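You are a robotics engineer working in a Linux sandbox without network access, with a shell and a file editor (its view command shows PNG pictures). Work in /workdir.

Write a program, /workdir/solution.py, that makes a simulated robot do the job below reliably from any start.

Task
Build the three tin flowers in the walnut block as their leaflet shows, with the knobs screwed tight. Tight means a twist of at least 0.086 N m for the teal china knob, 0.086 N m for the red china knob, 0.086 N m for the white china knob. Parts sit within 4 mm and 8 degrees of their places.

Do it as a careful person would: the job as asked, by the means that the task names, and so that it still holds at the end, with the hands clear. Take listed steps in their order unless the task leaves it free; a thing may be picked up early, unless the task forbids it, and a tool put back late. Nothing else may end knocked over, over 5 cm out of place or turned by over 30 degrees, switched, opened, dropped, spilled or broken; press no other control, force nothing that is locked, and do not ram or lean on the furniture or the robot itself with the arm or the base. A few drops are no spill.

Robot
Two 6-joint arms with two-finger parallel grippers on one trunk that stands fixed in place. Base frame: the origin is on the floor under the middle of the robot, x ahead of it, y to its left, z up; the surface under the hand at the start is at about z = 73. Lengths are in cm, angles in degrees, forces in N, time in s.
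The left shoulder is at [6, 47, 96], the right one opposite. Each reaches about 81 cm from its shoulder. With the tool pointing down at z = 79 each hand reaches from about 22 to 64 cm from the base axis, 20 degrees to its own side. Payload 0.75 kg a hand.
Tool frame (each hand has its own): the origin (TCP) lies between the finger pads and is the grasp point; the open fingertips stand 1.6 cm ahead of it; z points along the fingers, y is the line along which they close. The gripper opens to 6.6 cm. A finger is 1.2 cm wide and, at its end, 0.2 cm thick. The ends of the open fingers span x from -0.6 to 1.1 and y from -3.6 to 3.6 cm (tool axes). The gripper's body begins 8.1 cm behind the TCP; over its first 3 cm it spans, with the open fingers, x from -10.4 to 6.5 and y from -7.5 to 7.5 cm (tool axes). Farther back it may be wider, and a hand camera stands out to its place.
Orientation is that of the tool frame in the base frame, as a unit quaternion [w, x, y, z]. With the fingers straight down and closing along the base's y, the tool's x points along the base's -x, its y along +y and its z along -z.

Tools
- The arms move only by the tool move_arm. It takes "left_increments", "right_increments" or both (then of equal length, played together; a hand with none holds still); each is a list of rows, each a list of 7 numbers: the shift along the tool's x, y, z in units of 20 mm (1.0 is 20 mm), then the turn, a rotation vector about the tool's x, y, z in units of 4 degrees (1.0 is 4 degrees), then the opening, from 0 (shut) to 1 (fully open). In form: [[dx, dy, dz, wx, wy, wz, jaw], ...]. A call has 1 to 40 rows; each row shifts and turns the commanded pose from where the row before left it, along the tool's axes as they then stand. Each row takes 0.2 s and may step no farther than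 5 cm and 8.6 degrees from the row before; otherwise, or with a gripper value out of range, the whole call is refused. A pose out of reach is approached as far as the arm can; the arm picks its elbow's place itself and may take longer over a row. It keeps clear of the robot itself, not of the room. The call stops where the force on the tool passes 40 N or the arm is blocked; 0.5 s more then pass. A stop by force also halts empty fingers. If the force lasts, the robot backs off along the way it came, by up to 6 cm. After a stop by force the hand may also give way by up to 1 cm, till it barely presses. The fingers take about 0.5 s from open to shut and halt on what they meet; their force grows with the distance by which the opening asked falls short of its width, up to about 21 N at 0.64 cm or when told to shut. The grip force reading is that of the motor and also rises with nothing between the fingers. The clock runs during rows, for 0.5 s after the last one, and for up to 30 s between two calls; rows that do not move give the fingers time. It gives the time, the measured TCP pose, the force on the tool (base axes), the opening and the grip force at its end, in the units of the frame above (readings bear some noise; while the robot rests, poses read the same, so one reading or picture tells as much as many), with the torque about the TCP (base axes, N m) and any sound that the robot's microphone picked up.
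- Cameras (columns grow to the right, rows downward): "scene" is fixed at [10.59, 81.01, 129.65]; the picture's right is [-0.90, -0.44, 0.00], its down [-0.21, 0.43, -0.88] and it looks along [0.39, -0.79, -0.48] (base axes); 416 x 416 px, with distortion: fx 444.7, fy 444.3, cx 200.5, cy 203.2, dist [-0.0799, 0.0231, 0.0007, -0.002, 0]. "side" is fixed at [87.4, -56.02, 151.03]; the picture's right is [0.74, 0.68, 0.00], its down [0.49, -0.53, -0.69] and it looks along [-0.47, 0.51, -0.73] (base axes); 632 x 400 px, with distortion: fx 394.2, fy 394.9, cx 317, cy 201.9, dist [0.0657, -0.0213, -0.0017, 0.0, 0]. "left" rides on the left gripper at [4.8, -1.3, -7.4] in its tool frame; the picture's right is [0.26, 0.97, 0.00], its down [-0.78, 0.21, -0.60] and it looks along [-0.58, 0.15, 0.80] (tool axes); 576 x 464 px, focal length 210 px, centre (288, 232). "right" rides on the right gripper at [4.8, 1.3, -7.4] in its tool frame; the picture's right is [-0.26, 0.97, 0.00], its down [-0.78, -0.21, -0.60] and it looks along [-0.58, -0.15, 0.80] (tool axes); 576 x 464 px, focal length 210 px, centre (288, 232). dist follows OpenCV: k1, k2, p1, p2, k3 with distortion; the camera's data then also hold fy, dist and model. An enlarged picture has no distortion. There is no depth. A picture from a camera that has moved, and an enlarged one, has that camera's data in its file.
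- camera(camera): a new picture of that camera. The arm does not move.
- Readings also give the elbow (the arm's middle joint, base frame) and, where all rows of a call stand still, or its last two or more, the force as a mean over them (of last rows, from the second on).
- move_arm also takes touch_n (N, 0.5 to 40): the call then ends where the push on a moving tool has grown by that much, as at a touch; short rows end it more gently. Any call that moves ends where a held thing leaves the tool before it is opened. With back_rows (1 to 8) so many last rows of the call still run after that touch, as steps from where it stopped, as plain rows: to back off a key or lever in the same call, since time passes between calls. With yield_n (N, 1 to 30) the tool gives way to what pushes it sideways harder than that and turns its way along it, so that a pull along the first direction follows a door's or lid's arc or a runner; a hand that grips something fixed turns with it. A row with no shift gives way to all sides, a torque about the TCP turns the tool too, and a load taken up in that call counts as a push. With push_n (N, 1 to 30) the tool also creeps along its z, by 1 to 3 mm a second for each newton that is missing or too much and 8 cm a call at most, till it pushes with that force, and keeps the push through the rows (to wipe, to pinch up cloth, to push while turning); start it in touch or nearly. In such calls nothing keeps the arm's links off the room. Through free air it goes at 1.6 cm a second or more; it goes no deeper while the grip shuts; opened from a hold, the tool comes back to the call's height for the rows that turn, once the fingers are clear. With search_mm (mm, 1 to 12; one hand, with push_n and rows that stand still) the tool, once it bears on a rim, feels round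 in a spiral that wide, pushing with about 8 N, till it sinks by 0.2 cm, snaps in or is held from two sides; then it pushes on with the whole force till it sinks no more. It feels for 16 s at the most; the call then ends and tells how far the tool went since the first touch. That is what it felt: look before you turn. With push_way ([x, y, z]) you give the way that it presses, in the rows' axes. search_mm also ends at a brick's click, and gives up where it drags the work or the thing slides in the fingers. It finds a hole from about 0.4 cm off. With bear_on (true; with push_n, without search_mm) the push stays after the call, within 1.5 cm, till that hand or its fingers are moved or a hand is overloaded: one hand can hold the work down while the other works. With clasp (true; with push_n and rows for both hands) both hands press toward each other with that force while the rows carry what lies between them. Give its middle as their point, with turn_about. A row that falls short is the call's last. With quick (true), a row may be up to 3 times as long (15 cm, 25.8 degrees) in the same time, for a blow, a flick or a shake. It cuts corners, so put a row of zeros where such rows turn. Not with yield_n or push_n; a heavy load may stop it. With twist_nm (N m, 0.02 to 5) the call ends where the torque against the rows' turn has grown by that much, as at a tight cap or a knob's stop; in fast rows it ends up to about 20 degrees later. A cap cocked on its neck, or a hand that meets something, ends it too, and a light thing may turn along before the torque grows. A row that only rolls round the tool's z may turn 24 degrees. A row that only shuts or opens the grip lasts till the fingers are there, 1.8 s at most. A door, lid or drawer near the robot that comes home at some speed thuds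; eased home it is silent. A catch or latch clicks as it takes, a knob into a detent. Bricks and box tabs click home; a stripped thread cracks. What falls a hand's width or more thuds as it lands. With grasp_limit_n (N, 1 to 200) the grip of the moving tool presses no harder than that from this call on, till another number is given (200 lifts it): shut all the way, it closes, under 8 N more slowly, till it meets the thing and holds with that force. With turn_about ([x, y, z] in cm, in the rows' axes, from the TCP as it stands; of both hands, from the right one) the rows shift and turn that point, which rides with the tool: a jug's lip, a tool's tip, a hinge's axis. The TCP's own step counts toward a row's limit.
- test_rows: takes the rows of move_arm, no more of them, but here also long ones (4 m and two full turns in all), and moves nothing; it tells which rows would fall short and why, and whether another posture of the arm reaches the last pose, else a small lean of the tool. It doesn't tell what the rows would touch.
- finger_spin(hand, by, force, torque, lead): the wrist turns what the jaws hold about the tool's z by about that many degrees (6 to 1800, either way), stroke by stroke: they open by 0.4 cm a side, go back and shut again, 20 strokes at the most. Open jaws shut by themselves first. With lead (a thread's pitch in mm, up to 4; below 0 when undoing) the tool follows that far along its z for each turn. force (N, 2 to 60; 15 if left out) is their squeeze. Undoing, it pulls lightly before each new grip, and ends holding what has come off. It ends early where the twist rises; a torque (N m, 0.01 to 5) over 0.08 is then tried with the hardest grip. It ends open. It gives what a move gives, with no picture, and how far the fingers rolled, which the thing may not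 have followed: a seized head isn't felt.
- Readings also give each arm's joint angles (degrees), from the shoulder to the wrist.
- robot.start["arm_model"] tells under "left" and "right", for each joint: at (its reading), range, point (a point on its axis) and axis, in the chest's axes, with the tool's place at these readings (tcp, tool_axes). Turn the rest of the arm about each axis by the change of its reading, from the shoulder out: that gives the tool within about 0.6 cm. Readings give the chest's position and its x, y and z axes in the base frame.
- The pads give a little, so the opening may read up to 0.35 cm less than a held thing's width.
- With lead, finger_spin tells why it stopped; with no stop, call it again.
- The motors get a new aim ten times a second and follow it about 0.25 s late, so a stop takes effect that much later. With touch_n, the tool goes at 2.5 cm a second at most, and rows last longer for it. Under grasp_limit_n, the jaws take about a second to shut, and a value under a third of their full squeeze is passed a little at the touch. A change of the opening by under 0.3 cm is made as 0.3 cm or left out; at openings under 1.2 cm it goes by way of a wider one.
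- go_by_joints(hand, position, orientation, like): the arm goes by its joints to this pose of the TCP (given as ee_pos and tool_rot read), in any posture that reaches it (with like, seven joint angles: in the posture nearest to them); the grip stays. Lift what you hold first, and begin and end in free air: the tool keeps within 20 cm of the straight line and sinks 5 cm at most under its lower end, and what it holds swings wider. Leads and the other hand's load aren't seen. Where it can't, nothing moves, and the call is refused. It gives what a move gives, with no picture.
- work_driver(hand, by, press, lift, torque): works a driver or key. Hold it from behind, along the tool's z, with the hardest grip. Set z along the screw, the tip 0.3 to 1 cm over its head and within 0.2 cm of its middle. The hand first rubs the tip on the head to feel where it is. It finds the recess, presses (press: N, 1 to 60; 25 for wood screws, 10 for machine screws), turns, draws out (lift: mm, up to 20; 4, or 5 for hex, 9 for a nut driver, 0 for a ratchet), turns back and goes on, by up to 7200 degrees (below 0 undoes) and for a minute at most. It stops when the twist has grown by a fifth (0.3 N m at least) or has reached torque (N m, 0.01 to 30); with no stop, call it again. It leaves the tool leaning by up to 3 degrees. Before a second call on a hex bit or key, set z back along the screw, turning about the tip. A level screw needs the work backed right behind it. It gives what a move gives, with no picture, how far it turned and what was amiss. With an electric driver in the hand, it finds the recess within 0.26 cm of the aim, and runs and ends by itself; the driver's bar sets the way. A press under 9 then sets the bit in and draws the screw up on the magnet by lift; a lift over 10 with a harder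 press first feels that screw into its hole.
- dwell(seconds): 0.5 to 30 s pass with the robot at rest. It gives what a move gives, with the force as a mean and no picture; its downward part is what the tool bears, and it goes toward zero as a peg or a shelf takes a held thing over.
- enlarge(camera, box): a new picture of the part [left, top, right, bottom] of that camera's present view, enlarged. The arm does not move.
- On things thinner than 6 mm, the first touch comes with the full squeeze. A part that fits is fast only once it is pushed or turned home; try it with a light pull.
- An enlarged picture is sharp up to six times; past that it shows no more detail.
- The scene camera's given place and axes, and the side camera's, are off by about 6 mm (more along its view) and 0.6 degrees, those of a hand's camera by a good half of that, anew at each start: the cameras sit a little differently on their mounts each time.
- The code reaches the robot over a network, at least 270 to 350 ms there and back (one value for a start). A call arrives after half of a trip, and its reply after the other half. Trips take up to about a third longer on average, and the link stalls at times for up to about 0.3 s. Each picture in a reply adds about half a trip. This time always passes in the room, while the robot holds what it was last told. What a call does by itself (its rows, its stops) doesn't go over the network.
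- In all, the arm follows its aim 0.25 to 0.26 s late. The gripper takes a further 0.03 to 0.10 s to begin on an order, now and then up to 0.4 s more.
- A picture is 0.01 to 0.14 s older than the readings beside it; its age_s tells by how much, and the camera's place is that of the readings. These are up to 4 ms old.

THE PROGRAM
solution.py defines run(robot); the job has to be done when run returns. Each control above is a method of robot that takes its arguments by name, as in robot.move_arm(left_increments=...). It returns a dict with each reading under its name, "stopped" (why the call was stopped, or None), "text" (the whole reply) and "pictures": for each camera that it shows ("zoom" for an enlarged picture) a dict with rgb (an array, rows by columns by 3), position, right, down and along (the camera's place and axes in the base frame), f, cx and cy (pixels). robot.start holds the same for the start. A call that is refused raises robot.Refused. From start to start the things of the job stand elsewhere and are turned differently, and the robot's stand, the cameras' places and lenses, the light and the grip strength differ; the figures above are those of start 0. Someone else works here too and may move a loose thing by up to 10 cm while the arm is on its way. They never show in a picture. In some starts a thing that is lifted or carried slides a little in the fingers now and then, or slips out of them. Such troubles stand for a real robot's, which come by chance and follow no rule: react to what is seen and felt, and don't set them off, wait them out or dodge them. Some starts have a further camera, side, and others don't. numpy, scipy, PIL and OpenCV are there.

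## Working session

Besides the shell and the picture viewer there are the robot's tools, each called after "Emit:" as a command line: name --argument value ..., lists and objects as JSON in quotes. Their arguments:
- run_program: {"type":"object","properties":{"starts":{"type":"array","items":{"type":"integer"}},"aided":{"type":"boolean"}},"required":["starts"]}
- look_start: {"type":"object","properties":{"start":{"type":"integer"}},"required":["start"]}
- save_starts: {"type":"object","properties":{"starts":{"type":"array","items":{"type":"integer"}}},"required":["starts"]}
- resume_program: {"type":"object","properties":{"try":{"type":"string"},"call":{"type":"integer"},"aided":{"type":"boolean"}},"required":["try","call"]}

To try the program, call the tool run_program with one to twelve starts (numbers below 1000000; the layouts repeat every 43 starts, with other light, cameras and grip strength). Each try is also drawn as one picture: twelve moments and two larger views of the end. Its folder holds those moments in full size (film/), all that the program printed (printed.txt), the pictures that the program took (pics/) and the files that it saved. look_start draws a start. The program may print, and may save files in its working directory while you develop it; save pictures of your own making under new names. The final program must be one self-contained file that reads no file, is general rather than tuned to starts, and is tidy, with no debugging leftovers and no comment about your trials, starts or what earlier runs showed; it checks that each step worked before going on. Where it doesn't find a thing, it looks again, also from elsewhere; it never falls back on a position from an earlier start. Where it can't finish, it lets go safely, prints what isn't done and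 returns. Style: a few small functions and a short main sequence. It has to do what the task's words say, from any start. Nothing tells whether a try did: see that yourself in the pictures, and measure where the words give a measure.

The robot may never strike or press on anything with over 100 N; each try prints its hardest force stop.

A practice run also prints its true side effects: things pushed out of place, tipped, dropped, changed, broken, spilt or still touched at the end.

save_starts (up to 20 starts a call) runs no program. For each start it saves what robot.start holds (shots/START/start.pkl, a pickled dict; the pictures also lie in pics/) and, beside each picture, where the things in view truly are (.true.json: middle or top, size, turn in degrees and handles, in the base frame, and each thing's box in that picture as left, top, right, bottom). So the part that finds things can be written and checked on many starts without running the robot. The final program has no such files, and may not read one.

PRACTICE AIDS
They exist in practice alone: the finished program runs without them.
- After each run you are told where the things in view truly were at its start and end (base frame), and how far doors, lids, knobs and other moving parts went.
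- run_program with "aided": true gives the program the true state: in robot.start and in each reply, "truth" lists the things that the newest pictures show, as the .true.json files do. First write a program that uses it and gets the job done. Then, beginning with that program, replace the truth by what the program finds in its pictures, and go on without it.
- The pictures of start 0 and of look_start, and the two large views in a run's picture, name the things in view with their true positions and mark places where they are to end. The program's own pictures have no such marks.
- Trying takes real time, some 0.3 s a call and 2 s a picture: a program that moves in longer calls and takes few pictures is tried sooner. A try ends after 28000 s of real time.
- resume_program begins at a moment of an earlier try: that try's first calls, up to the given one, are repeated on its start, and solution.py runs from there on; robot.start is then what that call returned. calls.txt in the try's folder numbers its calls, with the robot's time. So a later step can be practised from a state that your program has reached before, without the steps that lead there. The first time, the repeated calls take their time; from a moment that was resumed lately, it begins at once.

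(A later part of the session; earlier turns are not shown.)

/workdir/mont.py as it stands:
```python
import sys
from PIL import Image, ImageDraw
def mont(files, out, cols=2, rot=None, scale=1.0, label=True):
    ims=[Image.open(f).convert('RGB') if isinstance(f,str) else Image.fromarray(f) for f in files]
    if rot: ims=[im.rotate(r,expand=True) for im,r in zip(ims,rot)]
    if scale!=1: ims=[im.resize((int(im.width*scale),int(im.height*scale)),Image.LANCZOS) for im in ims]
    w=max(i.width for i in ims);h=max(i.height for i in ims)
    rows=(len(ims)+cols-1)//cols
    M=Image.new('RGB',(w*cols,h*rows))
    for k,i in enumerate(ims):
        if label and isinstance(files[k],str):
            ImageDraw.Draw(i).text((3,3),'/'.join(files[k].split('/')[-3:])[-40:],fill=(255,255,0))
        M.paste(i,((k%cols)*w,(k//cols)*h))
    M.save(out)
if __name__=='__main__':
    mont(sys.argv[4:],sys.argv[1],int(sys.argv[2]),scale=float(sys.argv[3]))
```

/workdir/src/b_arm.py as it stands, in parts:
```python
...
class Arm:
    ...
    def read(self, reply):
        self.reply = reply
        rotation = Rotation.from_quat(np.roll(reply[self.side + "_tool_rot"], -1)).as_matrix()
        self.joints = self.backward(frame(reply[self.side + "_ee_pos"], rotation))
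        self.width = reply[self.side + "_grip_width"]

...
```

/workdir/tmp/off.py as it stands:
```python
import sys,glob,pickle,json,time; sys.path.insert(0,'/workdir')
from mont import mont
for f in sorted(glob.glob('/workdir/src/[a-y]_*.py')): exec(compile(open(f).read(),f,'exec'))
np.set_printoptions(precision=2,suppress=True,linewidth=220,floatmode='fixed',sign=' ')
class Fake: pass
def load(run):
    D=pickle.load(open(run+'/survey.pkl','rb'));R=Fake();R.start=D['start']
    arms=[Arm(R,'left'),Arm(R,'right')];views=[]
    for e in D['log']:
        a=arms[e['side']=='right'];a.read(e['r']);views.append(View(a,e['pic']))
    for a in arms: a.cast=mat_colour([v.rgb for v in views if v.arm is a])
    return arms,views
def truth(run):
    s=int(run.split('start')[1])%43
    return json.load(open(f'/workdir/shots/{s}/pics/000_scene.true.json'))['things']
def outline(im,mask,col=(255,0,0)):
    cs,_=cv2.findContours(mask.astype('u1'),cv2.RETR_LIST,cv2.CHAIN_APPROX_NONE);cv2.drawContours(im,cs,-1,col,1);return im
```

```bash
cd /workdir; cat src/l_screw.py src/m_main.py
```

```text
# ---------------------------------------------------------------- screwing a knob tight

KNOB_GRIP, KNOB_OPENING = 2.2, 3.4  # the TCP's height over a knob that has just caught its thread; the open jaws' width
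TWIST = 0.15  # N m beyond the wrist's own friction, well over the 0.086 that count as tight
ROLL = np.eye(6)[5]  # of the joints, the one that rolls the tool


def choose_stroke(job, knob):
    """The arm and the tool pose over a knob from which the wrist can roll far, and by what angle."""
    tools, rolls = frame(apply(knob.goal, UP * KNOB_GRIP), pointing(HEADINGS)), np.arange(0, 151, 7.5)[:, None]
    way, tree, options = [shifted(tools, UP * 4), *tools @ frame(rotation=yawed(rolls))], job.obstacles(knob), []
    for arm in job.arms:
        costs = effort(arm, way, KNOB_OPENING, tree)[1:] + 150 / (rolls + 1e-3)
        options.append((arm, np.where(arm.solve(tools)[:, 5] + rolls < arm.LIMITS[1, 5] - 5, costs, np.inf)))
    arm, (roll, heading) = cheapest(options)
    note("stroke", knob.name, arm.side, HEADINGS[heading], rolls[roll], [costs.min() for _, costs in options])
    return arm, tools[heading], rolls[roll, 0]


def straddle(job, arm, knob, tool):
    """Look just where a knob is, and lower the open jaws around it; gives the tool pose so corrected."""
    travel(job, arm, shifted(tool, UP * 4), KNOB_OPENING)
    check_seat(job, arm, knob)
    tool = shifted(tool, (knob.pose - knob.goal)[:3, 3] * [1, 1, 0])
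    travel(job, arm, shifted(tool, UP * 4), KNOB_OPENING)
    arm.line(shifted(tool, UP))
    arm.line(tool, 1)
    arm.settle(tool)
    return tool


def screw(job, knob):
    """Turn a knob stroke by stroke, till two strokes running are stopped by its twist."""
    arm, tool, stroke = choose_stroke(job, knob)
    tool, stops = straddle(job, arm, knob, tool), 0
    for _ in range(int(3000 / stroke)):
        start = arm.aim.copy()
        arm.grip(0, start + ROLL * stroke, twist_nm=TWIST)
        stops = stops + 1 if arm.reply["stopped"] else 0
        note("   turn", _, stops, arm.joints[5] - start[5], arm.reply[arm.side + "_torque"][2], arm.width, arm.pose[:3, 3] - tool[:3, 3])
        if stops == 2 or arm.width < 2:
            break
        arm.grip(KNOB_OPENING, start)
        arm.settle(tool, within=0.13)
    let_go(arm, KNOB_OPENING)
    check_seat(job, arm, knob)
    if stops < 2 or misfit(knob)[0] > 0.3 - THREAD:
        raise Trouble(f"the {knob.name} is not screwed down")


def turned_by(job, knob):
    """The angles by which the leaves and the tin under a knob are turned from where the leaflet has them."""
    parts, angles = [part for part in job.parts if part.base is knob.base and part.shape in (SLEEVE, TIN)], []
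    for part in parts:
        views, others = look_at(job, *part.solid, 2 if part.shape is SLEEVE else 1), job.near(part.goal[:3, 3], part)
        starts = part.pose @ frame(rotation=yawed(np.array([0, -8, -16, -24])))
        part.pose, share = best_fit(part.shape, starts, views, [0.1, 0.1, 0.1, 1, 1, 4], others=others)
        angles.append(wrap(misfit(part)[1] + part.lead, 360 / part.shape.fold))
        note("   turned", part.name, share, angles[-1], views=views, fits=[part.solid])
    return np.array(angles)


def square_up(job, knob):
    """Turn a finished flower by its knob, within the play of its stem, till its parts stand as they should."""
    angles = turned_by(job, knob)
    for limit in (4, 6):
        if np.abs(angles).max() > limit:
            arm, tool, stroke = choose_stroke(job, knob)
            straddle(job, arm, knob, tool @ frame(rotation=yawed(stroke / 2)))
            arm.grip(0)
            roll = np.clip(0.6 * (angles.min() + angles.max()), -9, 9)
            arm.send(arm.aim + np.linspace(0, ROLL * roll, 10), twist_nm=TWIST / 2)
            note("   squared", roll, arm.reply["stopped"])
            let_go(arm, KNOB_OPENING)
            angles = turned_by(job, knob)
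    if np.abs(angles).max() > 8:
        print(f"Not done: the parts under the {knob.name} are turned too far")


# ---------------------------------------------------------------- main sequence

def build(job, part):
    add_part(job, part)
    if part.shape is KNOB:
        screw(job, part)
        square_up(job, part)
    part.done = True


def free_hand(job, arm):
    """Set down what a hand still holds; if it has lost a part, see whether that fell onto its seat."""
    part = arm.part
    if part and arm.width > 0.2 and not part.mounted:
        near_base = length((arm.pose @ arm.load - part.goal)[:2, 3]) < 1
        rise = (part.goal - arm.pose @ arm.load)[2, 3] + part.entry + 1.5 if near_base else 3
        arm.line(within_reach(arm, shifted(arm.pose, UP * max(rise, 1))), 1)
        set_down(job, arm, free_spot(job, part, [arm]))
    else:
        let_go(arm, min(arm.width + 1.2, 6.6))
        if part:
            inspect(job, part, look_at(job, part.shape, part.goal, 2))


def recover(job):
    """Free the hands, and look over the table again."""
    for arm in [arm for arm in job.arms if not arm.parked]:
        arm.mishaps += [arm.pose] * 2
        free_hand(job, arm)
    survey(job)


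def persist(job, step, *arguments):
    """Do a step; after any trouble, recover and try once more."""
    for arm in job.arms:
        arm.mishaps.clear()
    for attempt in range(5):
        try:
            if attempt and job.fixtures:
                recover(job)
            return step(job, *arguments)
        except (Trouble, job.robot.Refused) as trouble:
            print("Trouble:", trouble)
            note("TROUBLE", trouble, [(arm.side, arm.joints, arm.width) for arm in job.arms if not arm.parked])
    raise Trouble("a step failed five times")


def withdraw(job):
    """Let go of whatever is still held, and take both hands clear."""
    for arm in job.arms:
        try:
            if arm.part:
                free_hand(job, arm)
        except (Trouble, job.robot.Refused):
            arm.part = None
            arm.grip(arm.opening)
    if job.fixtures:
        park(job, job.arms)


def run(robot):
    job = Job(robot)
    try:
        persist(job, survey)
        persist(job, bring_block)
        for part in job.parts:
            persist(job, build, part)
    except Trouble as trouble:
        print(f"Stopped, because {trouble}. Not done:", ", ".join(part.name for part in job.parts if not part.done))
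    withdraw(job)
```

```bash
cd /workdir; ls runs | tail -15; ls runs/035_start155 | grep -v '^v[0-9]' | grep -v '^job' | head -30; cat runs/035_start155/printed.txt | head -30; grep -n "turn " runs/035_start155/log.txt | tail -60
```

```text
034_start91
034_start93
034_start96
035_start100
035_start104
035_start107
035_start108
035_start110
035_start155
035_start86
035_start90
035_start92
035_start94
035_start95
035_start98
calls.txt
film
film.png
log.txt
pics
printed.txt
solution.py
survey0138.pkl
survey0318.pkl
survey0465.pkl
survey0946.pkl
survey1082.pkl
survey1207.pkl
survey1342.pkl
truth.pkl
Trouble: no arm gets there without touching something
Trouble: the block is not where it should be
Trouble: the white knob is not where it was
Trouble: no arm gets there without touching something
Trouble: the white knob is not where it was
Trouble: the white knob does not lie in the hand as it should
323:[1413]    turn 16 0 52.78 -0.01 2.49 [0.08 0.   0.1 ] 
324:[1415]    turn 17 0 52.13 0.10 2.49 [ 0.05 -0.01  0.11] 
325:[1417]    turn 18 0 52.40 -0.02 2.49 [0.09 0.03 0.12] 
326:[1419]    turn 19 0 51.92 0.07 2.49 [0.12 0.03 0.13] 
327:[1421]    turn 20 0 52.47 0.02 2.51 [0.13 0.04 0.14] 
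328:[1423]    turn 21 0 51.99 0.05 2.51 [0.14 0.01 0.14] 
329:[1425]    turn 22 0 52.31 0.01 2.49 [ 0.16 -0.01  0.13] 
330:[1427]    turn 23 0 52.26 0.00 2.49 [0.12 0.02 0.11] 
331:[1429]    turn 24 0 52.23 0.00 2.49 [ 0.1  -0.01  0.12] 
332:[1431]    turn 25 0 52.46 0.00 2.49 [0.1  0.03 0.14] 
333:[1433]    turn 26 0 52.05 0.08 2.49 [0.09 0.02 0.15] 
334:[1435]    turn 27 0 52.01 0.09 2.51 [0.12 0.01 0.15] 
335:[1437]    turn 28 0 51.97 0.02 2.51 [ 0.15 -0.01  0.15] 
336:[1439]    turn 29 0 52.44 0.01 2.49 [0.14 0.   0.12] 
337:[1441]    turn 30 0 52.30 -0.02 2.49 [0.09 0.03 0.11] 
338:[1443]    turn 31 0 52.05 0.10 2.49 [0.1  0.04 0.13] 
339:[1445]    turn 32 0 52.09 0.05 2.46 [ 0.12 -0.01  0.14] 
340:[1447]    turn 33 0 52.34 0.05 2.49 [0.1  0.04 0.16] 
341:[1449]    turn 34 0 52.37 0.00 2.49 [0.15 0.01 0.17] 
342:[1451]    turn 35 0 52.10 0.06 2.51 [0.12 0.   0.16] 
343:[1453]    turn 36 0 52.03 0.08 2.49 [0.14 0.02 0.16] 
344:[1455]    turn 37 0 52.24 0.04 2.49 [0.13 0.   0.15] 
345:[1457]    turn 38 0 52.46 0.02 2.49 [ 0.15 -0.04  0.17] 
346:[1459]    turn 39 0 52.07 0.09 2.49 [ 0.13 -0.02  0.15] 
347:[1461]    turn 40 0 52.04 0.09 2.49 [0.12 0.   0.13] 
348:[1463]    turn 41 0 52.17 0.07 2.49 [0.06 0.02 0.15] 
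349:[1465]    turn 42 1 25.42 -0.04 2.46 [-0.02  0.1   0.17] 
350:[1469]    turn 43 2 18.34 -0.03 2.46 [-0.03  0.02 -0.04] 
370:[1507]    turn 0 0 149.17 0.12 2.49 [-0.02  0.03  0.01] 
371:[1509]    turn 1 0 149.50 0.01 2.51 [-0.    0.01  0.02] 
372:[1511]    turn 2 0 149.30 0.03 2.46 [ 0.05 -0.01  0.09] 
373:[1513]    turn 3 0 149.32 0.08 2.49 [ 0.01 -0.01  0.07] 
374:[1515]    turn 4 0 149.51 0.04 2.51 [-0.05 -0.    0.04] 
375:[1517]    turn 5 0 149.48 0.06 2.49 [0.03 0.03 0.06] 
376:[1519]    turn 6 0 149.57 0.04 2.49 [0.06 0.01 0.08] 
377:[1521]    turn 7 0 149.50 0.07 2.49 [0.01 0.01 0.04] 
378:[1523]    turn 8 0 149.55 0.02 2.46 [0.05 0.04 0.08] 
379:[1525]    turn 9 0 149.46 0.02 2.49 [0.03 0.03 0.05] 
380:[1527]    turn 10 0 149.48 0.04 2.46 [0.   0.06 0.06] 
381:[1529]    turn 11 0 149.50 -0.02 2.49 [ 0.04 -0.    0.15] 
382:[1531]    turn 12 0 149.20 0.04 2.44 [-0.04  0.01  0.13] 
383:[1533]    turn 13 0 149.37 -0.04 2.44 [-0.    0.01  0.17] 
384:[1535]    turn 14 1 115.89 -0.08 2.44 [0.04 0.02 0.13] 
385:[1537]    turn 15 2 6.65 0.04 2.44 [0.1  0.02 0.09] 
405:[1580]    turn 0 0 149.47 0.03 2.49 [ 0.02 -0.06  0.01] 
406:[1582]    turn 1 0 149.72 0.04 2.49 [ 0.02 -0.05  0.14] 
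407:[1584]    turn 2 0 149.50 0.05 2.49 [ 0.03 -0.05  0.15] 
408:[1586]    turn 3 0 149.54 0.07 2.49 [ 0.07 -0.03  0.3 ] 
409:[1589]    turn 4 0 149.47 0.02 2.49 [ 0.06 -0.03  0.12] 
410:[1591]    turn 5 0 149.70 0.01 2.51 [ 0.02 -0.    0.08] 
411:[1593]    turn 6 0 149.68 0.02 2.49 [ 0.01 -0.03  0.15] 
412:[1595]    turn 7 0 149.69 0.02 2.49 [-0.01 -0.05  0.16] 
413:[1597]    turn 8 0 149.82 0.03 2.51 [0.01 0.   0.18] 
414:[1601]    turn 9 0 149.41 -0.01 2.49 [0.08 0.02 0.16] 
415:[1603]    turn 10 0 149.36 0.02 2.46 [ 0.1  -0.    0.21] 
416:[1606]    turn 11 0 149.29 0.05 2.49 [ 0.06 -0.    0.04] 
417:[1608]    turn 12 0 149.47 0.04 2.49 [0.07 0.03 0.21] 
418:[1610]    turn 13 0 149.25 0.00 2.49 [ 0.07 -0.04  0.17] 
419:[1612]    turn 14 1 100.47 -0.03 2.49 [ 0.1  -0.04  0.18] 
420:[1614]    turn 15 2 5.29 -0.10 2.46 [0.13 0.03 0.2 ] 
```

```bash
cd /workdir; python3 - <<'E'
import pickle
f=open('runs/035_start155/truth.pkl','rb');L=[]
while 1:
    try:L.append(pickle.load(f))
    except EOFError:break
print(len(L));
for t in L[-1][1]: print(t)
E
```

```text
651
{'name': 'walnut block', 'centre': [34.3, -3.4, 76.1], 'size': [22.4, 8.4, 3.8], 'yaw': -89.0, 'tilt': 0, 'foot_top_z': [74.2, 78.0]}
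{'name': 'middle stem', 'centre': [34.1, 3.9, 81.3], 'size': [1.2, 1.2, 11.0], 'yaw': -87.0, 'tilt': 0, 'foot_top_z': [75.8, 86.8]}
{'name': 'leaf sleeve', 'centre': [34.1, 3.9, 80.1], 'size': [6.3, 1.6, 2.2], 'yaw': -61.0, 'tilt': 0, 'foot_top_z': [79.0, 81.2]}
{'name': 'short green spindle', 'centre': [34.1, 3.9, 82.8], 'size': [1.9, 1.9, 3.2], 'yaw': -24.0, 'tilt': 0, 'foot_top_z': [81.2, 84.4]}
{'name': 'copper tart tin', 'centre': [34.1, 3.9, 85.0], 'size': [5.6, 5.6, 1.3], 'yaw': 3.0, 'tilt': 0, 'foot_top_z': [84.4, 85.7]}
{'name': 'dark pinion', 'centre': [34.1, 3.9, 85.2], 'size': [2.7, 2.7, 1.2], 'yaw': 124.0, 'tilt': 0, 'foot_top_z': [84.6, 85.8]}
{'name': 'tall stem', 'centre': [34.2, -3.3, 82.9], 'size': [1.2, 1.2, 14.3], 'yaw': -88.0, 'tilt': 0, 'foot_top_z': [75.8, 90.0]}
{'name': 'leaf sleeve', 'centre': [34.5, -10.5, 80.1], 'size': [6.3, 1.6, 2.2], 'yaw': 125.0, 'tilt': 0, 'foot_top_z': [79.0, 81.2]}
{'name': 'long green spindle', 'centre': [34.3, -3.3, 84.4], 'size': [1.9, 1.9, 6.4], 'yaw': 138.0, 'tilt': 0, 'foot_top_z': [81.2, 87.6]}
{'name': 'silver tart tin', 'centre': [34.3, -3.3, 88.2], 'size': [5.6, 5.6, 1.3], 'yaw': -149.0, 'tilt': 0, 'foot_top_z': [87.6, 88.9]}
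{'name': 'dark pinion', 'centre': [34.5, -10.5, 82.0], 'size': [2.7, 2.7, 1.2], 'yaw': -172.0, 'tilt': 0, 'foot_top_z': [81.4, 82.6]}
{'name': 'short stem', 'centre': [34.4, -10.6, 79.7], 'size': [1.2, 1.2, 7.8], 'yaw': 180.0, 'tilt': 0, 'foot_top_z': [75.8, 83.6]}
{'name': 'leaf sleeve', 'centre': [34.3, -3.4, 80.1], 'size': [6.3, 1.6, 2.2], 'yaw': 68.0, 'tilt': 0, 'foot_top_z': [79.0, 81.2]}
{'name': 'brass tart tin', 'centre': [34.5, -10.5, 81.8], 'size': [5.6, 5.6, 1.3], 'yaw': 125.0, 'tilt': 0, 'foot_top_z': [81.2, 82.5]}
{'name': 'dark pinion', 'centre': [34.3, -3.3, 88.4], 'size': [2.7, 2.7, 1.2], 'yaw': -149.0, 'tilt': 0, 'foot_top_z': [87.8, 89.0]}
{'name': 'teal china knob', 'centre': [34.1, 3.9, 86.9], 'size': [2.6, 2.6, 2.2], 'yaw': 75.0, 'tilt': 0, 'foot_top_z': [85.8, 88.0]}
```

```bash
cd /workdir; for r in runs/035_start*; do echo $r; grep -E "turn [0-9]+ [12] |stroke" $r/log.txt | awk '{ if ($2=="stroke") printf "\n   %s %s %s %s: ",$3,$5,$6,$7; else printf " #%s s%s %s° T%s w%s;",$3,$4,$5,$6,$7 }'; echo; done
```

```text
runs/035_start100

   white right 120 [60.]:  #37 s1 11.89° T-0.08 w2.49; #38 s2 9.71° T-0.12 w2.49;
   white right 120 [60.]: 
   teal left 0 [150.]:  #14 s1 95.05° T-0.07 w2.49; #15 s2 14.62° T-0.07 w2.49;
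   red right 60 [150.]:  #14 s1 94.06° T-0.06 w2.52; #15 s2 5.20° T-0.06 w2.52;
   red right 60 [150.]: 
runs/035_start104

   white right 120 [60.]:  #37 s1 21.50° T-0.01 w2.48; #38 s2 5.93° T-0.02 w2.48;
   teal left 0 [150.]:  #14 s1 96.89° T-0.05 w2.45; #15 s2 5.86° T-0.03 w2.48;
   red right 60 [150.]:  #14 s1 105.42° T-0.07 w2.48; #15 s2 7.39° T-0.06 w2.48;
runs/035_start107

   white right 120 [60.]:  #37 s1 13.16° T-0.05 w2.45; #38 s2 12.00° T-0.06 w2.45;
   white right 120 [60.]: 
   teal left 0 [150.]:  #14 s1 102.27° T-0.03 w2.48; #15 s2 7.15° T0.02 w2.45;
   red right 60 [150.]:  #14 s1 100.25° T0.00 w2.45; #15 s2 6.15° T-0.06 w2.45;
   red right 60 [150.]: 
runs/035_start108

   white right 120 [60.]:  #37 s1 16.15° T0.00 w2.42; #38 s2 4.82° T-0.02 w2.45;
   teal left 0 [150.]:  #14 s1 109.30° T-0.04 w2.48; #15 s2 6.14° T-0.02 w2.42;
   teal left 0 [150.]: 
   red right 45 [150.]:  #14 s1 101.30° T-0.05 w2.48; #15 s2 5.68° T-0.02 w2.50;
runs/035_start110

   white right 120 [60.]:  #36 s1 48.58° T-0.12 w2.44; #37 s2 13.39° T0.00 w2.44;
   white right 120 [60.]: 
   white right 120 [60.]: 
   teal left 0 [150.]:  #14 s1 94.92° T-0.06 w2.43; #15 s2 5.11° T-0.03 w2.44;
   teal left 0 [150.]: 
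   red right 60 [150.]:  #14 s1 101.35° T-0.01 w2.49; #15 s2 5.87° T-0.02 w2.48;
   red right 60 [150.]: 
runs/035_start155

   white right 120 [52.5]:  #42 s1 25.42° T-0.04 w2.46; #43 s2 18.34° T-0.03 w2.46;
   teal left 0 [150.]:  #14 s1 115.89° T-0.08 w2.44; #15 s2 6.65° T0.04 w2.44;
   red right 60 [150.]:  #14 s1 100.47° T-0.03 w2.49; #15 s2 5.29° T-0.10 w2.46;
runs/035_start86

   white right 120 [60.]:  #37 s1 23.09° T0.00 w2.46; #38 s2 9.22° T-0.09 w2.46;
   teal left 0 [150.]:  #14 s1 103.38° T0.03 w2.44; #15 s2 11.92° T-0.01 w2.46;
   red right 60 [150.]:  #14 s1 102.65° T-0.02 w2.49; #15 s2 8.81° T-0.04 w2.49;
   red right 60 [150.]: 
   red right 60 [150.]: 
runs/035_start90

   white right 120 [52.5]:  #42 s1 29.20° T-0.07 w2.49; #43 s2 8.42° T-0.08 w2.49;
   white right 120 [52.5]: 
   teal left 0 [150.]:  #14 s1 99.87° T-0.08 w2.45; #15 s2 12.19° T-0.06 w2.49;
   red right 60 [150.]:  #14 s1 107.36° T-0.02 w2.49; #15 s2 6.13° T-0.01 w2.49;
runs/035_start92

   white right 120 [60.]:  #37 s1 16.22° T-0.04 w2.43; #38 s2 13.34° T0.09 w2.44;
   white right 120 [60.]: 
   teal left 0 [150.]:  #14 s1 97.58° T-0.02 w2.47; #15 s2 5.65° T-0.03 w2.47;
   red right 75 [150.]:  #14 s1 95.38° T-0.02 w2.47; #15 s2 9.04° T0.04 w2.47;
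runs/035_start94

   white right 120 [60.]:  #37 s1 16.55° T0.03 w2.49; #38 s2 3.82° T0.02 w2.49;
   teal left 0 [150.]:  #14 s1 108.82° T0.00 w2.44; #15 s2 4.71° T-0.01 w2.44;
   red right 45 [150.]:  #14 s1 102.67° T-0.01 w2.49; #15 s2 7.19° T0.02 w2.49;
runs/035_start95

   white right 120 [60.]:  #37 s1 27.29° T0.00 w2.45; #38 s2 10.78° T-0.01 w2.45;
   white right 120 [60.]: 
   teal left 0 [150.]:  #14 s1 102.30° T-0.02 w2.45; #15 s2 8.40° T-0.04 w2.45;
   teal left 0 [150.]: 
   red right 60 [150.]:  #14 s1 102.76° T0.02 w2.48; #15 s2 15.41° T-0.02 w2.48;
runs/035_start98

   white right 120 [60.]:  #37 s1 16.64° T0.02 w2.43; #38 s2 3.98° T0.00 w2.43;
   teal left 0 [150.]:  #14 s1 98.75° T-0.04 w2.43; #15 s2 8.83° T-0.04 w2.43;
   red right 60 [150.]:  #14 s1 102.15° T-0.03 w2.46; #15 s2 6.12° T0.02 w2.48;
```

```bash
cd /workdir; cat > tmp/tk.py <<'E'
import pickle,sys,re
for r in sys.argv[1:]:
    f=open(f'runs/{r}/truth.pkl','rb');L=[]
    while 1:
        try:L.append(pickle.load(f))
        except EOFError:break
    log=open(f'runs/{r}/log.txt').read().splitlines()
    i0=[int(re.match(r'\[(\d+)',l)[1]) for l in log if 'stroke teal' in l][0]
    i1=[int(re.match(r'\[(\d+)',l)[1]) for l in log if 'checkpoint teal' in l][0]
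    print(r,[l for l in log if 'squared' in l and i0<int(re.match(r'\[(\d+)',l)[1])<=i1])
    out=[]
    for c,T in L:
        if c>=i0-3:
            d={t['name']:t for t in T}
            if 'teal china knob' in d and 'middle stem' in d:
                s=(d['teal china knob']['yaw'],d['middle stem']['yaw'],d['teal china knob']['centre'][2])
                if not out or out[-1][1]!=s: out.append((c,s))
    print('  ',[(c,s,(s[0]-s[1])%360) for c,s in out])
E
python3 tmp/tk.py $(ls runs | grep ^035)
```

```text
035_start100 []
   [(659, (114.0, -89.0, 87.5), 203.0), (703, (88.0, -91.0, 86.9), 179.0)]
035_start104 []
   [(829, (-98.0, -179.0, 87.5), 81.0), (876, (-127.0, -179.0, 86.9), 52.0)]
035_start107 []
   [(885, (-101.0, 1.0, 87.5), 258.0), (938, (-131.0, 1.0, 86.9), 228.0)]
035_start108 ['[745]    squared -6.77 stopped in row 10 (left hand): the torque grew by the amount asked; the commanded pose is now the measured one ']
   [(685, (-10.0, -178.0, 87.5), 168.0), (731, (-40.0, -179.0, 86.9), 139.0), (749, (-36.0, -175.0, 86.9), 139.0)]
035_start110 ['[926]    squared 6.74 None ']
   [(869, (84.0, -88.0, 87.5), 172.0), (909, (55.0, -86.0, 86.9), 141.0), (930, (50.0, -91.0, 86.9), 141.0)]
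035_start155 []
   [(1497, (104.0, -89.0, 87.5), 193.0), (1540, (75.0, -87.0, 86.9), 162.0)]
035_start86 []
   [(832, (-59.0, -89.0, 87.5), 30.0), (876, (-87.0, -91.0, 86.9), 4.0)]
035_start90 []
   [(709, (-15.0, -88.0, 87.5), 73.0), (751, (-44.0, -91.0, 86.9), 47.0)]
035_start92 []
   [(672, (-128.0, -89.0, 87.5), 321.0), (721, (-153.0, -87.0, 86.9), 294.0)]
035_start94 []
   [(668, (-76.0, -90.0, 87.5), 14.0), (716, (-105.0, -90.0, 86.9), 345.0), (783, (-104.0, -90.0, 86.9), 346.0)]
035_start95 ['[894]    squared 5.76 None ']
   [(837, (-160.0, -89.0, 87.5), 289.0), (879, (179.0, -87.0, 86.9), 266.0), (898, (175.0, -91.0, 86.9), 266.0)]
035_start98 []
   [(673, (-89.0, -179.0, 87.5), 90.0), (718, (-119.0, -178.0, 86.9), 59.0)]
```

```bash
cd /workdir; cut -c1-230 runs/035_start155/log.txt | sed -n 1,60p
```

```text
[138] surveyed block [-2.11 -0.2   0.02] -25.70 missing () tilted () 
[138] == checkpoint survey cpu 43 t 199.3 
[138] pick middle flower's spindle left [-9.   11.59 -0.  ] tilt 0.11 lean 0.00 az 120 
[140]    seen 0.78 d[-0.01 -0.07  0.  ] r[-0. -0.  0.]  #1
[143]    at [-0.01  0.04 -0.11] 
[145]    width 1.78 
[147]    held middle flower's spindle 0.85 d[0.  0.1 0.1] r[-0.4 -0.4  0.4]  #2
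[147] set down middle flower's spindle [-9.  25.2  0. ] 0.00 0.00 
[151] drag right 0 11 (1 1 0) 
[154]    base block 0.80 d[ 0.    0.01 -0.01] r[-0.   0.   0.2]  #3
[159]    pinch 5.90 [ 0.17  0.17 -0.11] 
[160]    dragged d[ 0.71 -0.03 -0.08] r[ 1.1 -1.2  0.5] 5.92 0.11 
[161]    dragged d[ 0.97 -0.02 -0.03] r[ 1.6 -1.1  0.4] 5.92 0.16 
[164]    base block 0.76 d[-0.36 -0.31 -0.  ] r[-0.   0.   3.6]  #4
[164] drag left 1 11 (0 0 1) 
[167]    base block 0.84 d[ 0.05 -0.14 -0.  ] r[ 0.  -0.  -0.4]  #5
[174]    pinch 5.90 [-0.08 -0.24 -0.33] 
[175]    dragged d[ 0.33 -0.3  -0.33] r[-0.8  0.1  1.2] 5.90 0.00 
[176]    dragged d[ 0.44 -0.33 -0.27] r[-0.5 -0.2  1.5] 5.90 0.05 
[177]    dragged d[ 0.46 -0.26 -0.26] r[-0.7 -0.1  1.4] 5.92 0.06 
[180]    base block 0.75 d[ 0.26  0.38 -0.01] r[0.  0.  1.5]  #6
[180] TROUBLE no arm gets there without touching something ((left [-43.77  62.71  34.33 -47.32  83.36  87.39] 6.60)) 
[318] surveyed block [-3.1  1.5 -0. ] -35.80 missing () tilted ((white knob 74)) 
[324] examine white knob True 0.03 d[-0.3   1.05 -0.99] r[ 72.2  23.  -38.2]  #7 #8 #9
[324] drag left 0 10 (0 0 0) 
[327]    base block 0.12 d[ 0.87 -0.67 -0.  ] r[ 0.  -0.   0.1]  #10
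[327] TROUBLE the block is not where it should be ((left [-46.54  62.11  33.55 -36.36  81.85  80.81] 6.60)) 
[465] surveyed block [ 5.65  0.76 -0.02] -35.90 missing () tilted () 
[465] pick tall flower's spindle right [14.8   2.   -0.03] tilt 0.11 lean 30.00 az 75 
[467]    seen 0.76 d[-0.05  0.05  0.02] r[-0.1  0.2  1.9]  #11
[473]    at [ 0.03 -0.03  0.07] 
[475]    width 1.69 
[477]    held tall flower's spindle 0.81 d[-0.01  0.    0.1 ] r[-0.2 -0.4  1.2]  #12
[477] set down tall flower's spindle [ 11.4 -18.    0. ] 0.00 0.74 
[481] drag right 9 10 (0 1 0) 
[483]    base block 0.76 d[-0.01 -0.01 -0.  ] r[-0. -0.  0.]  #13
[488]    pinch 5.90 [ 0.23  0.17 -0.16] 
[489]    dragged d[ 1.05 -0.22 -0.09] r[ 1.2 -0.9  0.1] 5.90 0.01 
[490]    dragged d[ 1.09 -0.32 -0.08] r[ 1.2 -0.8  0.2] 5.90 0.03 
[491]    dragged d[ 1.43 -0.47 -0.1 ] r[ 1.2 -0.7  0.8] 5.90 0.02 
[492]    dragged d[ 1.21 -0.06 -0.14] r[ 1.2 -0.5 -0. ] 5.90 -0.00 
[493]    dragged d[ 1.31 -0.17 -0.12] r[ 1.1 -0.4  0.7] 5.90 0.01 
[494]    dragged d[ 1.52 -0.08 -0.09] r[ 1.2 -0.6  0.6] 5.90 0.04 
[495]    dragged d[ 1.44 -0.23 -0.09] r[ 1.2 -0.6  0.7] 5.90 0.04 
[496]    dragged d[ 1.52 -0.14 -0.11] r[ 1.  -0.6  0.9] 5.90 0.01 
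[497]    dragged d[ 1.38 -0.1  -0.09] r[ 1.  -0.4  0.8] 5.90 0.05 
[498]    dragged d[ 1.47 -0.08 -0.13] r[ 1.  -0.3  1. ] 5.90 0.02 
[501]    base block 0.76 d[-0.33 -0.03 -0.  ] r[-0.  -0.   0.5]  #14
[501] == checkpoint block cpu 131 t 872.2 
[501] fetch short stem ((left True 1.51) (right True 6.86)) (0.73 0.00) 
[501] pick short stem left [12.01 18.03 -0.  ] tilt 0.05 lean 30.00 az 90 
[504]    seen 0.83 d[0.03 0.01 0.  ] r[-0.1  0.1  0.6]  #15
[510]    at [ 0.02 -0.05 -0.11] 
[512]    width 0.46 
[514]    held short stem 0.76 d[ 0.01  0.06 -0.01] r[ 0.1  0.1 -0.3]  #16
[514]    seat 0.73 release 0.00 heading -88.26 
[516]    held short stem 0.69 d[-0.   -0.03 -0.01] r[ 0.3 -0.1  0.1]  #17
[516]    base block 0.84 d[-0.06 -0.03 -0.01] r[-0.  0. -0.]  #18
[522]    above [ 0.1  -0.09  0.76] 
[523]    engage [ 0.03 -0.08 -1.  ] (-2.40 1.20 -1.40) 0.46 
```

```bash
cd /workdir; cut -c1-230 runs/035_start155/log.txt | sed -n '/checkpoint tall flower.s pinion/,/stroke white/p'
```

```text
[824] == checkpoint tall flower's pinion cpu 214 t 1553.6 
[824] fetch white knob ((left True inf) (right True 0.00)) (5.18 0.00) 
[824] pick white knob right [ -5.1 -44.5  -1.2] tilt 0.00 lean 0.00 az 75 
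[826]    seen 0.45 d[-0.01 -0.15  0.  ] r[-0.  -0.   1.6]  #87
[826] TROUBLE the white knob is not where it was ((right [ -12.45   17.6   124.02    0.8    38.09 -106.89] 3.78)) 
[946] surveyed block [-9.66  6.57 -0.  ] -88.47 missing () tilted () 
[946] fetch white knob ((left True inf) (right True 0.00)) (5.19 0.00) 
[946] pick white knob right [ -5.11 -44.49  -1.19] tilt 0.05 lean 0.00 az 165 
[948]    seen 0.75 d[ 0.03  0.02 -0.  ] r[-0.   0.  -1.7]  #88
[954]    at [ 0.1  -0.07  0.11] 
[956]    width 2.51 
[958]    held white knob 0.68 d[0.06 0.01 0.02] r[-0.2  0.2 -0.8]  #89
[958]    seat 0.00 release 0.00 heading -57.80 
[960]    held white knob 0.77 d[ 0.57 -0.92  0.56] r[16.8 56.1 -0.8]  #90
[960]    base short stem 0.83 d[-0.03  0.02 -0.  ] r[ 0. -0.  0.]  #91
[960] TROUBLE no arm gets there without touching something ((right [ 47.45  23.4   89.56   1.2   66.83 106.47] 2.51)) 
[961] set down white knob [ -3.  -44.4  -1.2] -90.00 11.55 
[1082] surveyed block [-9.64  6.54  0.  ] -88.40 missing () tilted ((white knob 91)) 
[1088] examine white knob True 0.05 d[-0.63  1.07 -1.32] r[-51.7 -79.6 -50.9]  #92 #93 #94
[1088] fetch white knob ((left True inf) (right True 0.00)) (5.20 0.00) 
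[1088] pick white knob right [ -2.99 -43.93  -1.2 ] tilt 0.05 lean 0.00 az 285 
[1090]    seen 0.42 d[ 0.11 -0.22  0.  ] r[-0.  -0.  -1.5]  #95
[1090] TROUBLE the white knob is not where it was ((right [-11.13  20.37 118.41   1.12  40.75 -56.49] 3.81)) 
[1207] surveyed block [-9.67  6.61 -0.  ] -88.45 missing () tilted () 
[1207] fetch white knob ((left True inf) (right True 0.00)) (4.82 0.00) 
[1207] pick white knob right [ -3.03 -43.92  -1.21] tilt 0.01 lean 0.00 az 345 
[1209]    seen 0.53 d[0.05 0.04 0.  ] r[-0.   0.   5.8]  #96
[1214]    at [0.02 0.05 0.1 ] 
[1216]    width 2.13 
[1218]    held white knob 0.43 d[-0.07 -0.02  0.03] r[-0.1 -0.1  0.3]  #97
[1218] TROUBLE the white knob does not lie in the hand as it should ((right [-11.73  21.32 119.89   1.44  38.09 135.1 ] 2.13)) 
[1219] set down white knob [ -3.  -44.4  -1.2] 0.00 0.00 
[1342] surveyed block [-9.67  6.56  0.  ] -88.42 missing () tilted ((white knob 89)) 
[1348] examine white knob True 90.05 d[0.05 0.01 0.06] r[ 0.6  0.9 34.5]  #98 #99 #100
[1348] fetch white knob ((left True inf) (right True 8.49) (right False inf) (right False 10.52)) (5.17 0.00) 
[1348] pick white knob right [ -1.84 -44.38   0.12] tilt 90.05 lean -52.50 az 120 
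[1350]    seen 0.84 d[-0.01  0.03 -0.01] r[ 0.1 -0.3 -0.2]  #101
[1356]    at [ 0.2  -0.22  0.22] 
[1358]    width 2.49 
[1360]    held white knob 0.72 d[0.01 0.21 0.04] r[-0.   0.5  0.2]  #102
[1360]    seat 2.24 release 0.00 heading -88.16 
[1362]    held white knob 0.80 d[ 0.01 -0.07 -0.11] r[0.1 0.7 0.4]  #103
[1362]    base short stem 0.73 d[-0.01  0.17  0.  ] r[-0. -0.  0.]  #104
[1366]    above [-0.04  0.02  0.49] 
[1367]    engage [ 0.04  0.13 -0.33] (2.70 1.00 0.80) 2.49 
[1368]    home [0.01 0.07 0.15] (-1.70 0.80 -1.40) 2.49 [ 33.01  23.03 121.55  90.51  42.55  48.13] 
[1371]    sits white knob 0.91 (0.10 0)  #105
[1371] stroke white knob right 120 [52.5] (inf 3.10) 
```

```bash
cd /workdir; cat tmp/jl.py tmp/ed.py; cat tmp/dry.py; ls tmp | head -100; python3 - <<'E'
import json,glob
for s in range(28):
    f=glob.glob(f'shots/{s}/pics/*scene*.true.json')
    if not f: f=glob.glob(f'shots/{s}/*scene*.true.json')
    T=json.load(open(f[0]))
    T=T if isinstance(T,list) else T.get('things',T)
    d={t['name']:t for t in T}
    b=d.get('walnut block');t=d.get('tall stem')
    print(s,b and (b['centre'],b['yaw']),t and t['centre'])
E
```

```text
from dat import *
import off as _o
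G=_o.__dict__
exec(open('/workdir/exp/dbg.py').read(),G);globals().update({k:v for k,v in G.items() if not k.startswith('__')})
np.set_printoptions(precision=1,suppress=True,linewidth=220,floatmode='fixed',sign=' ')
def cps(run): return {l.split('checkpoint ')[1].split(' cpu')[0]:int(l[1:l.index(']')]) for f in('printed.txt','log.txt') if os.path.exists(f'/workdir/runs/{run}/{f}') for l in open(f'/workdir/runs/{run}/{f}') if '== checkpoint' in l}
def jobat(run,name): return restore(None,run,cps(run)[name])
def vload(job,run,n):
    D=pickle.load(open(f'/workdir/runs/{run}/v{n:03d}.pkl','rb'));d=D['v'];v=View.__new__(View);v.__dict__.update(d);v.rgb=cv2.imdecode(d['png'],1);v.arm=job.arms[d['side']=='right'];v.place();return v,[(G[s],p) for s,p in D['fits']]
def sub(f,*pairs):
    f='/workdir/'+f;s=open(f).read()
    for a,b in zip(pairs[::2],pairs[1::2]):
        assert s.count(a)==1,(f,a,s.count(a))
        s=s.replace(a,b)
    open(f,'w').write(s)
def cut(f,a,b,new):
    f='/workdir/'+f;s=open(f).read();i=s.index(a);j=s.index(b,i+1) if b else len(s)
    open(f,'w').write(s[:i]+new+s[j:])
import os
from dat import *
import off
G=off.__dict__
exec(open('/workdir/exp/dbg.py').read().replace("def off(","def off_("),G);G['off']=lambda a,b:''
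def mkjob(st):
    f=f'/workdir/tmp/cache/job{st}.pkl'
    arms,W,C,D,T=data(f'022_start{st}')
    job=Job.__new__(Job);job.arms=arms;job.block=Part('block',BLOCK,'walnut');job.parts,job.fixtures,job.reserved,job.surveys=list_parts(job.block),[],[],1
    for a in arms: a.parked=True;a.mishaps=[];a.part=a.load=None;a.joints=joints_at(a,*PARKED);a.reply={a.side+'_force':0}
    if os.path.exists(f): LF,ps=pickle.load(open(f,'rb'))
    else:
        LF=find_leaflet(W);job.fixtures=[(FIXTURES,frame()),(LEAFLET,LF)];find_block(job,W);find_racked(job,W,job.parts[:3]);find_loose(job,W+C,job.parts)
        ps=[p.pose for p in(job.block,*job.parts)];pickle.dump((LF,ps),open(f,'wb'))
    job.fixtures=[(FIXTURES,frame()),(LEAFLET,LF)]
    for p,P in zip((job.block,*job.parts),ps): p.pose=P
    return job
def follow(self,path,free=True):
    global worst
    s=self.slack(np.array(path)).min()
    if s<-5: print('      !slack',s)
    self.joints=np.array(path[-1])
def grip(self,o):
    self.jaw=o/6.6;self.width=o if o else WIDTH[0]
WIDTH=[5.9]
Arm.follow=follow;Arm.grip=grip
_close=close_on
def close(arm,tool,t): WIDTH[0]=t-.1;_close(arm,tool,t);WIDTH[0]=5.9
_route=route
def route2(arm,goal,opening,tree):
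    p=_route(arm,goal,opening,tree);g=clearance(arm,p,opening,tree)
    if g.min()<min(g[0],g[-1],.8)-.3: print('      !route gap',g.min(),g[0],g[-1])
    return p
def quiet(*a,**k):
    if a[0]=='stroke': COST.append(f'{a[2][0]}{a[4][0]:.0f}')
    if a[0] in('fetch','pick','drag','set down','   seat') and (V or a[0] in('drag','set down')): print(' ',*map(G['fmt'],a))
    if a[0]=='   seat': COST.append(f'{a[1]:.1f}'+(f'^{a[3]:.1f}' if a[3] else ''))
V=os.environ.get('V');COST=[]
G.update(close_on=close,route=route2,zoom=lambda *a:None,snap=lambda a:None,measure_load=lambda *a:0,measure_base=lambda *a:0,pinch_holes=lambda a,t:(a.line(t),1),fit_lying=lambda s,p,*a:(p,1),inspect=lambda *a:1,examine=lambda *a:1,survey=lambda j:0,note=quiet)
for st in sys.argv[1:]:
    job=mkjob(st);t=time.process_time();COST.clear();print('==',st,[p.name for p in job.parts if p.pose is None],[(p.name,round(tilt_of(p.pose))) for p in job.parts if p.pose is not None and tilt_of(p.pose)>5])
    try:
        bring_block(job)
        for p in job.parts: add_part(job,p)
        for p in job.parts[-3:]: choose_stroke(job,p)
    except Trouble as e: print('TROUBLE',e)
    print(*COST,f'{time.process_time()-t:.0f}s',flush=True)
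a.png
an1.py
an2.py
an3.py
an4.py
armtest.py
b.png
c.png
cache
cal_cache.py
camerr.py
chroma.py
col.py
d1.txt
d2.txt
dat.py
dry.py
e1.py
e2.py
e3.py
e4.py
ed.py
en.py
en2.py
ext.py
fitpose.py
g1.py
hm.py
ih.py
ih2.py
jl.py
k1.py
l1.py
l2.py
m.png
m2.png
mb.py
o1.txt
o2.txt
off.py
p1.py
p2.py
p3.py
rect.py
s1.py
s2.py
s3.py
s4.py
s5.py
s6.py
s7.py
s8.py
s9.py
src_0031
src_030
src_033
src_035
src_0400
st.py
t1.py
t2.py
t3.py
t4.py
t5.py
t6.py
t7.py
t8.py
t9.py
tk.py
tr.py
tr2.py
v1.py
vv.py
x.py
0 ([47.5, 0.0, 76.1], -90.0) [56.0, 24.5, 81.3]
1 ([42.9, -1.1, 76.1], 129.0) [56.0, 24.5, 81.3]
2 ([42.4, -4.9, 76.1], -89.0) [50.7, 19.7, 81.3]
3 ([47.5, 0.0, 76.1], -90.0) [56.0, 24.5, 81.3]
4 ([42.5, 0.0, 76.1], -90.0) [51.0, 24.5, 81.3]
5 ([42.5, 0.0, 76.1], -90.0) [51.0, 24.5, 81.3]
6 ([42.5, 0.0, 76.1], -90.0) [51.0, 24.5, 81.3]
7 ([46.4, -16.4, 76.1], 7.0) [56.0, 14.5, 81.3]
8 ([51.7, -10.3, 76.1], -91.0) [60.5, 14.1, 81.3]
9 ([47.5, 0.0, 76.1], -90.0) [56.0, 24.5, 81.3]
10 ([53.5, -7.6, 76.1], -178.0) [61.0, 24.5, 81.3]
11 ([47.5, -10.0, 76.1], -90.0) [56.0, 14.5, 81.3]
12 ([42.5, -5.0, 76.1], -90.0) [51.0, 19.5, 81.3]
13 ([47.5, 0.0, 76.1], -90.0) [56.0, 24.5, 81.3]
14 ([47.5, 0.0, 76.1], -90.0) [56.0, 24.5, 81.3]
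15 ([52.5, -5.0, 76.1], -90.0) [61.0, 19.5, 81.3]
16 ([47.5, 0.0, 76.1], -90.0) [56.0, 24.5, 81.3]
17 ([47.5, 0.0, 76.1], -90.0) [56.0, 24.5, 81.3]
18 ([47.5, 5.0, 76.1], -90.0) [56.0, 29.5, 81.3]
19 ([53.8, -3.0, 76.1], -106.0) [56.0, 24.5, 81.3]
20 ([48.9, -9.4, 76.1], 159.0) [56.0, 19.5, 81.3]
21 ([47.5, 0.0, 76.1], -90.0) [56.0, 24.5, 81.3]
22 ([52.5, 5.0, 76.1], -90.0) [61.0, 29.5, 81.3]
23 ([43.3, -1.1, 76.1], -180.0) [56.0, 29.5, 81.3]
24 ([46.6, -0.7, 76.1], -89.0) [54.7, 24.0, 81.3]
25 ([47.5, 0.0, 76.1], -90.0) [56.0, 24.5, 81.3]
26 ([41.9, -10.2, 76.1], -26.0) [56.0, 14.5, 81.3]
27 ([52.5, -5.0, 76.1], -90.0) [61.0, 19.5, 81.3]
```

```bash
cd /workdir; python3 mont.py tmp/m.png 4 0.6 runs/035_start155/v007.jpg runs/035_start155/v008.jpg runs/035_start155/v009.jpg runs/035_start155/v087.jpg runs/035_start155/v089.jpg runs/035_start155/v090.jpg runs/035_start155/v092.jpg runs/035_start155/v093.jpg runs/035_start155/v094.jpg runs/035_start155/v095.jpg runs/035_start155/v096.jpg runs/035_start155/v097.jpg
```

```text
(no output)
```

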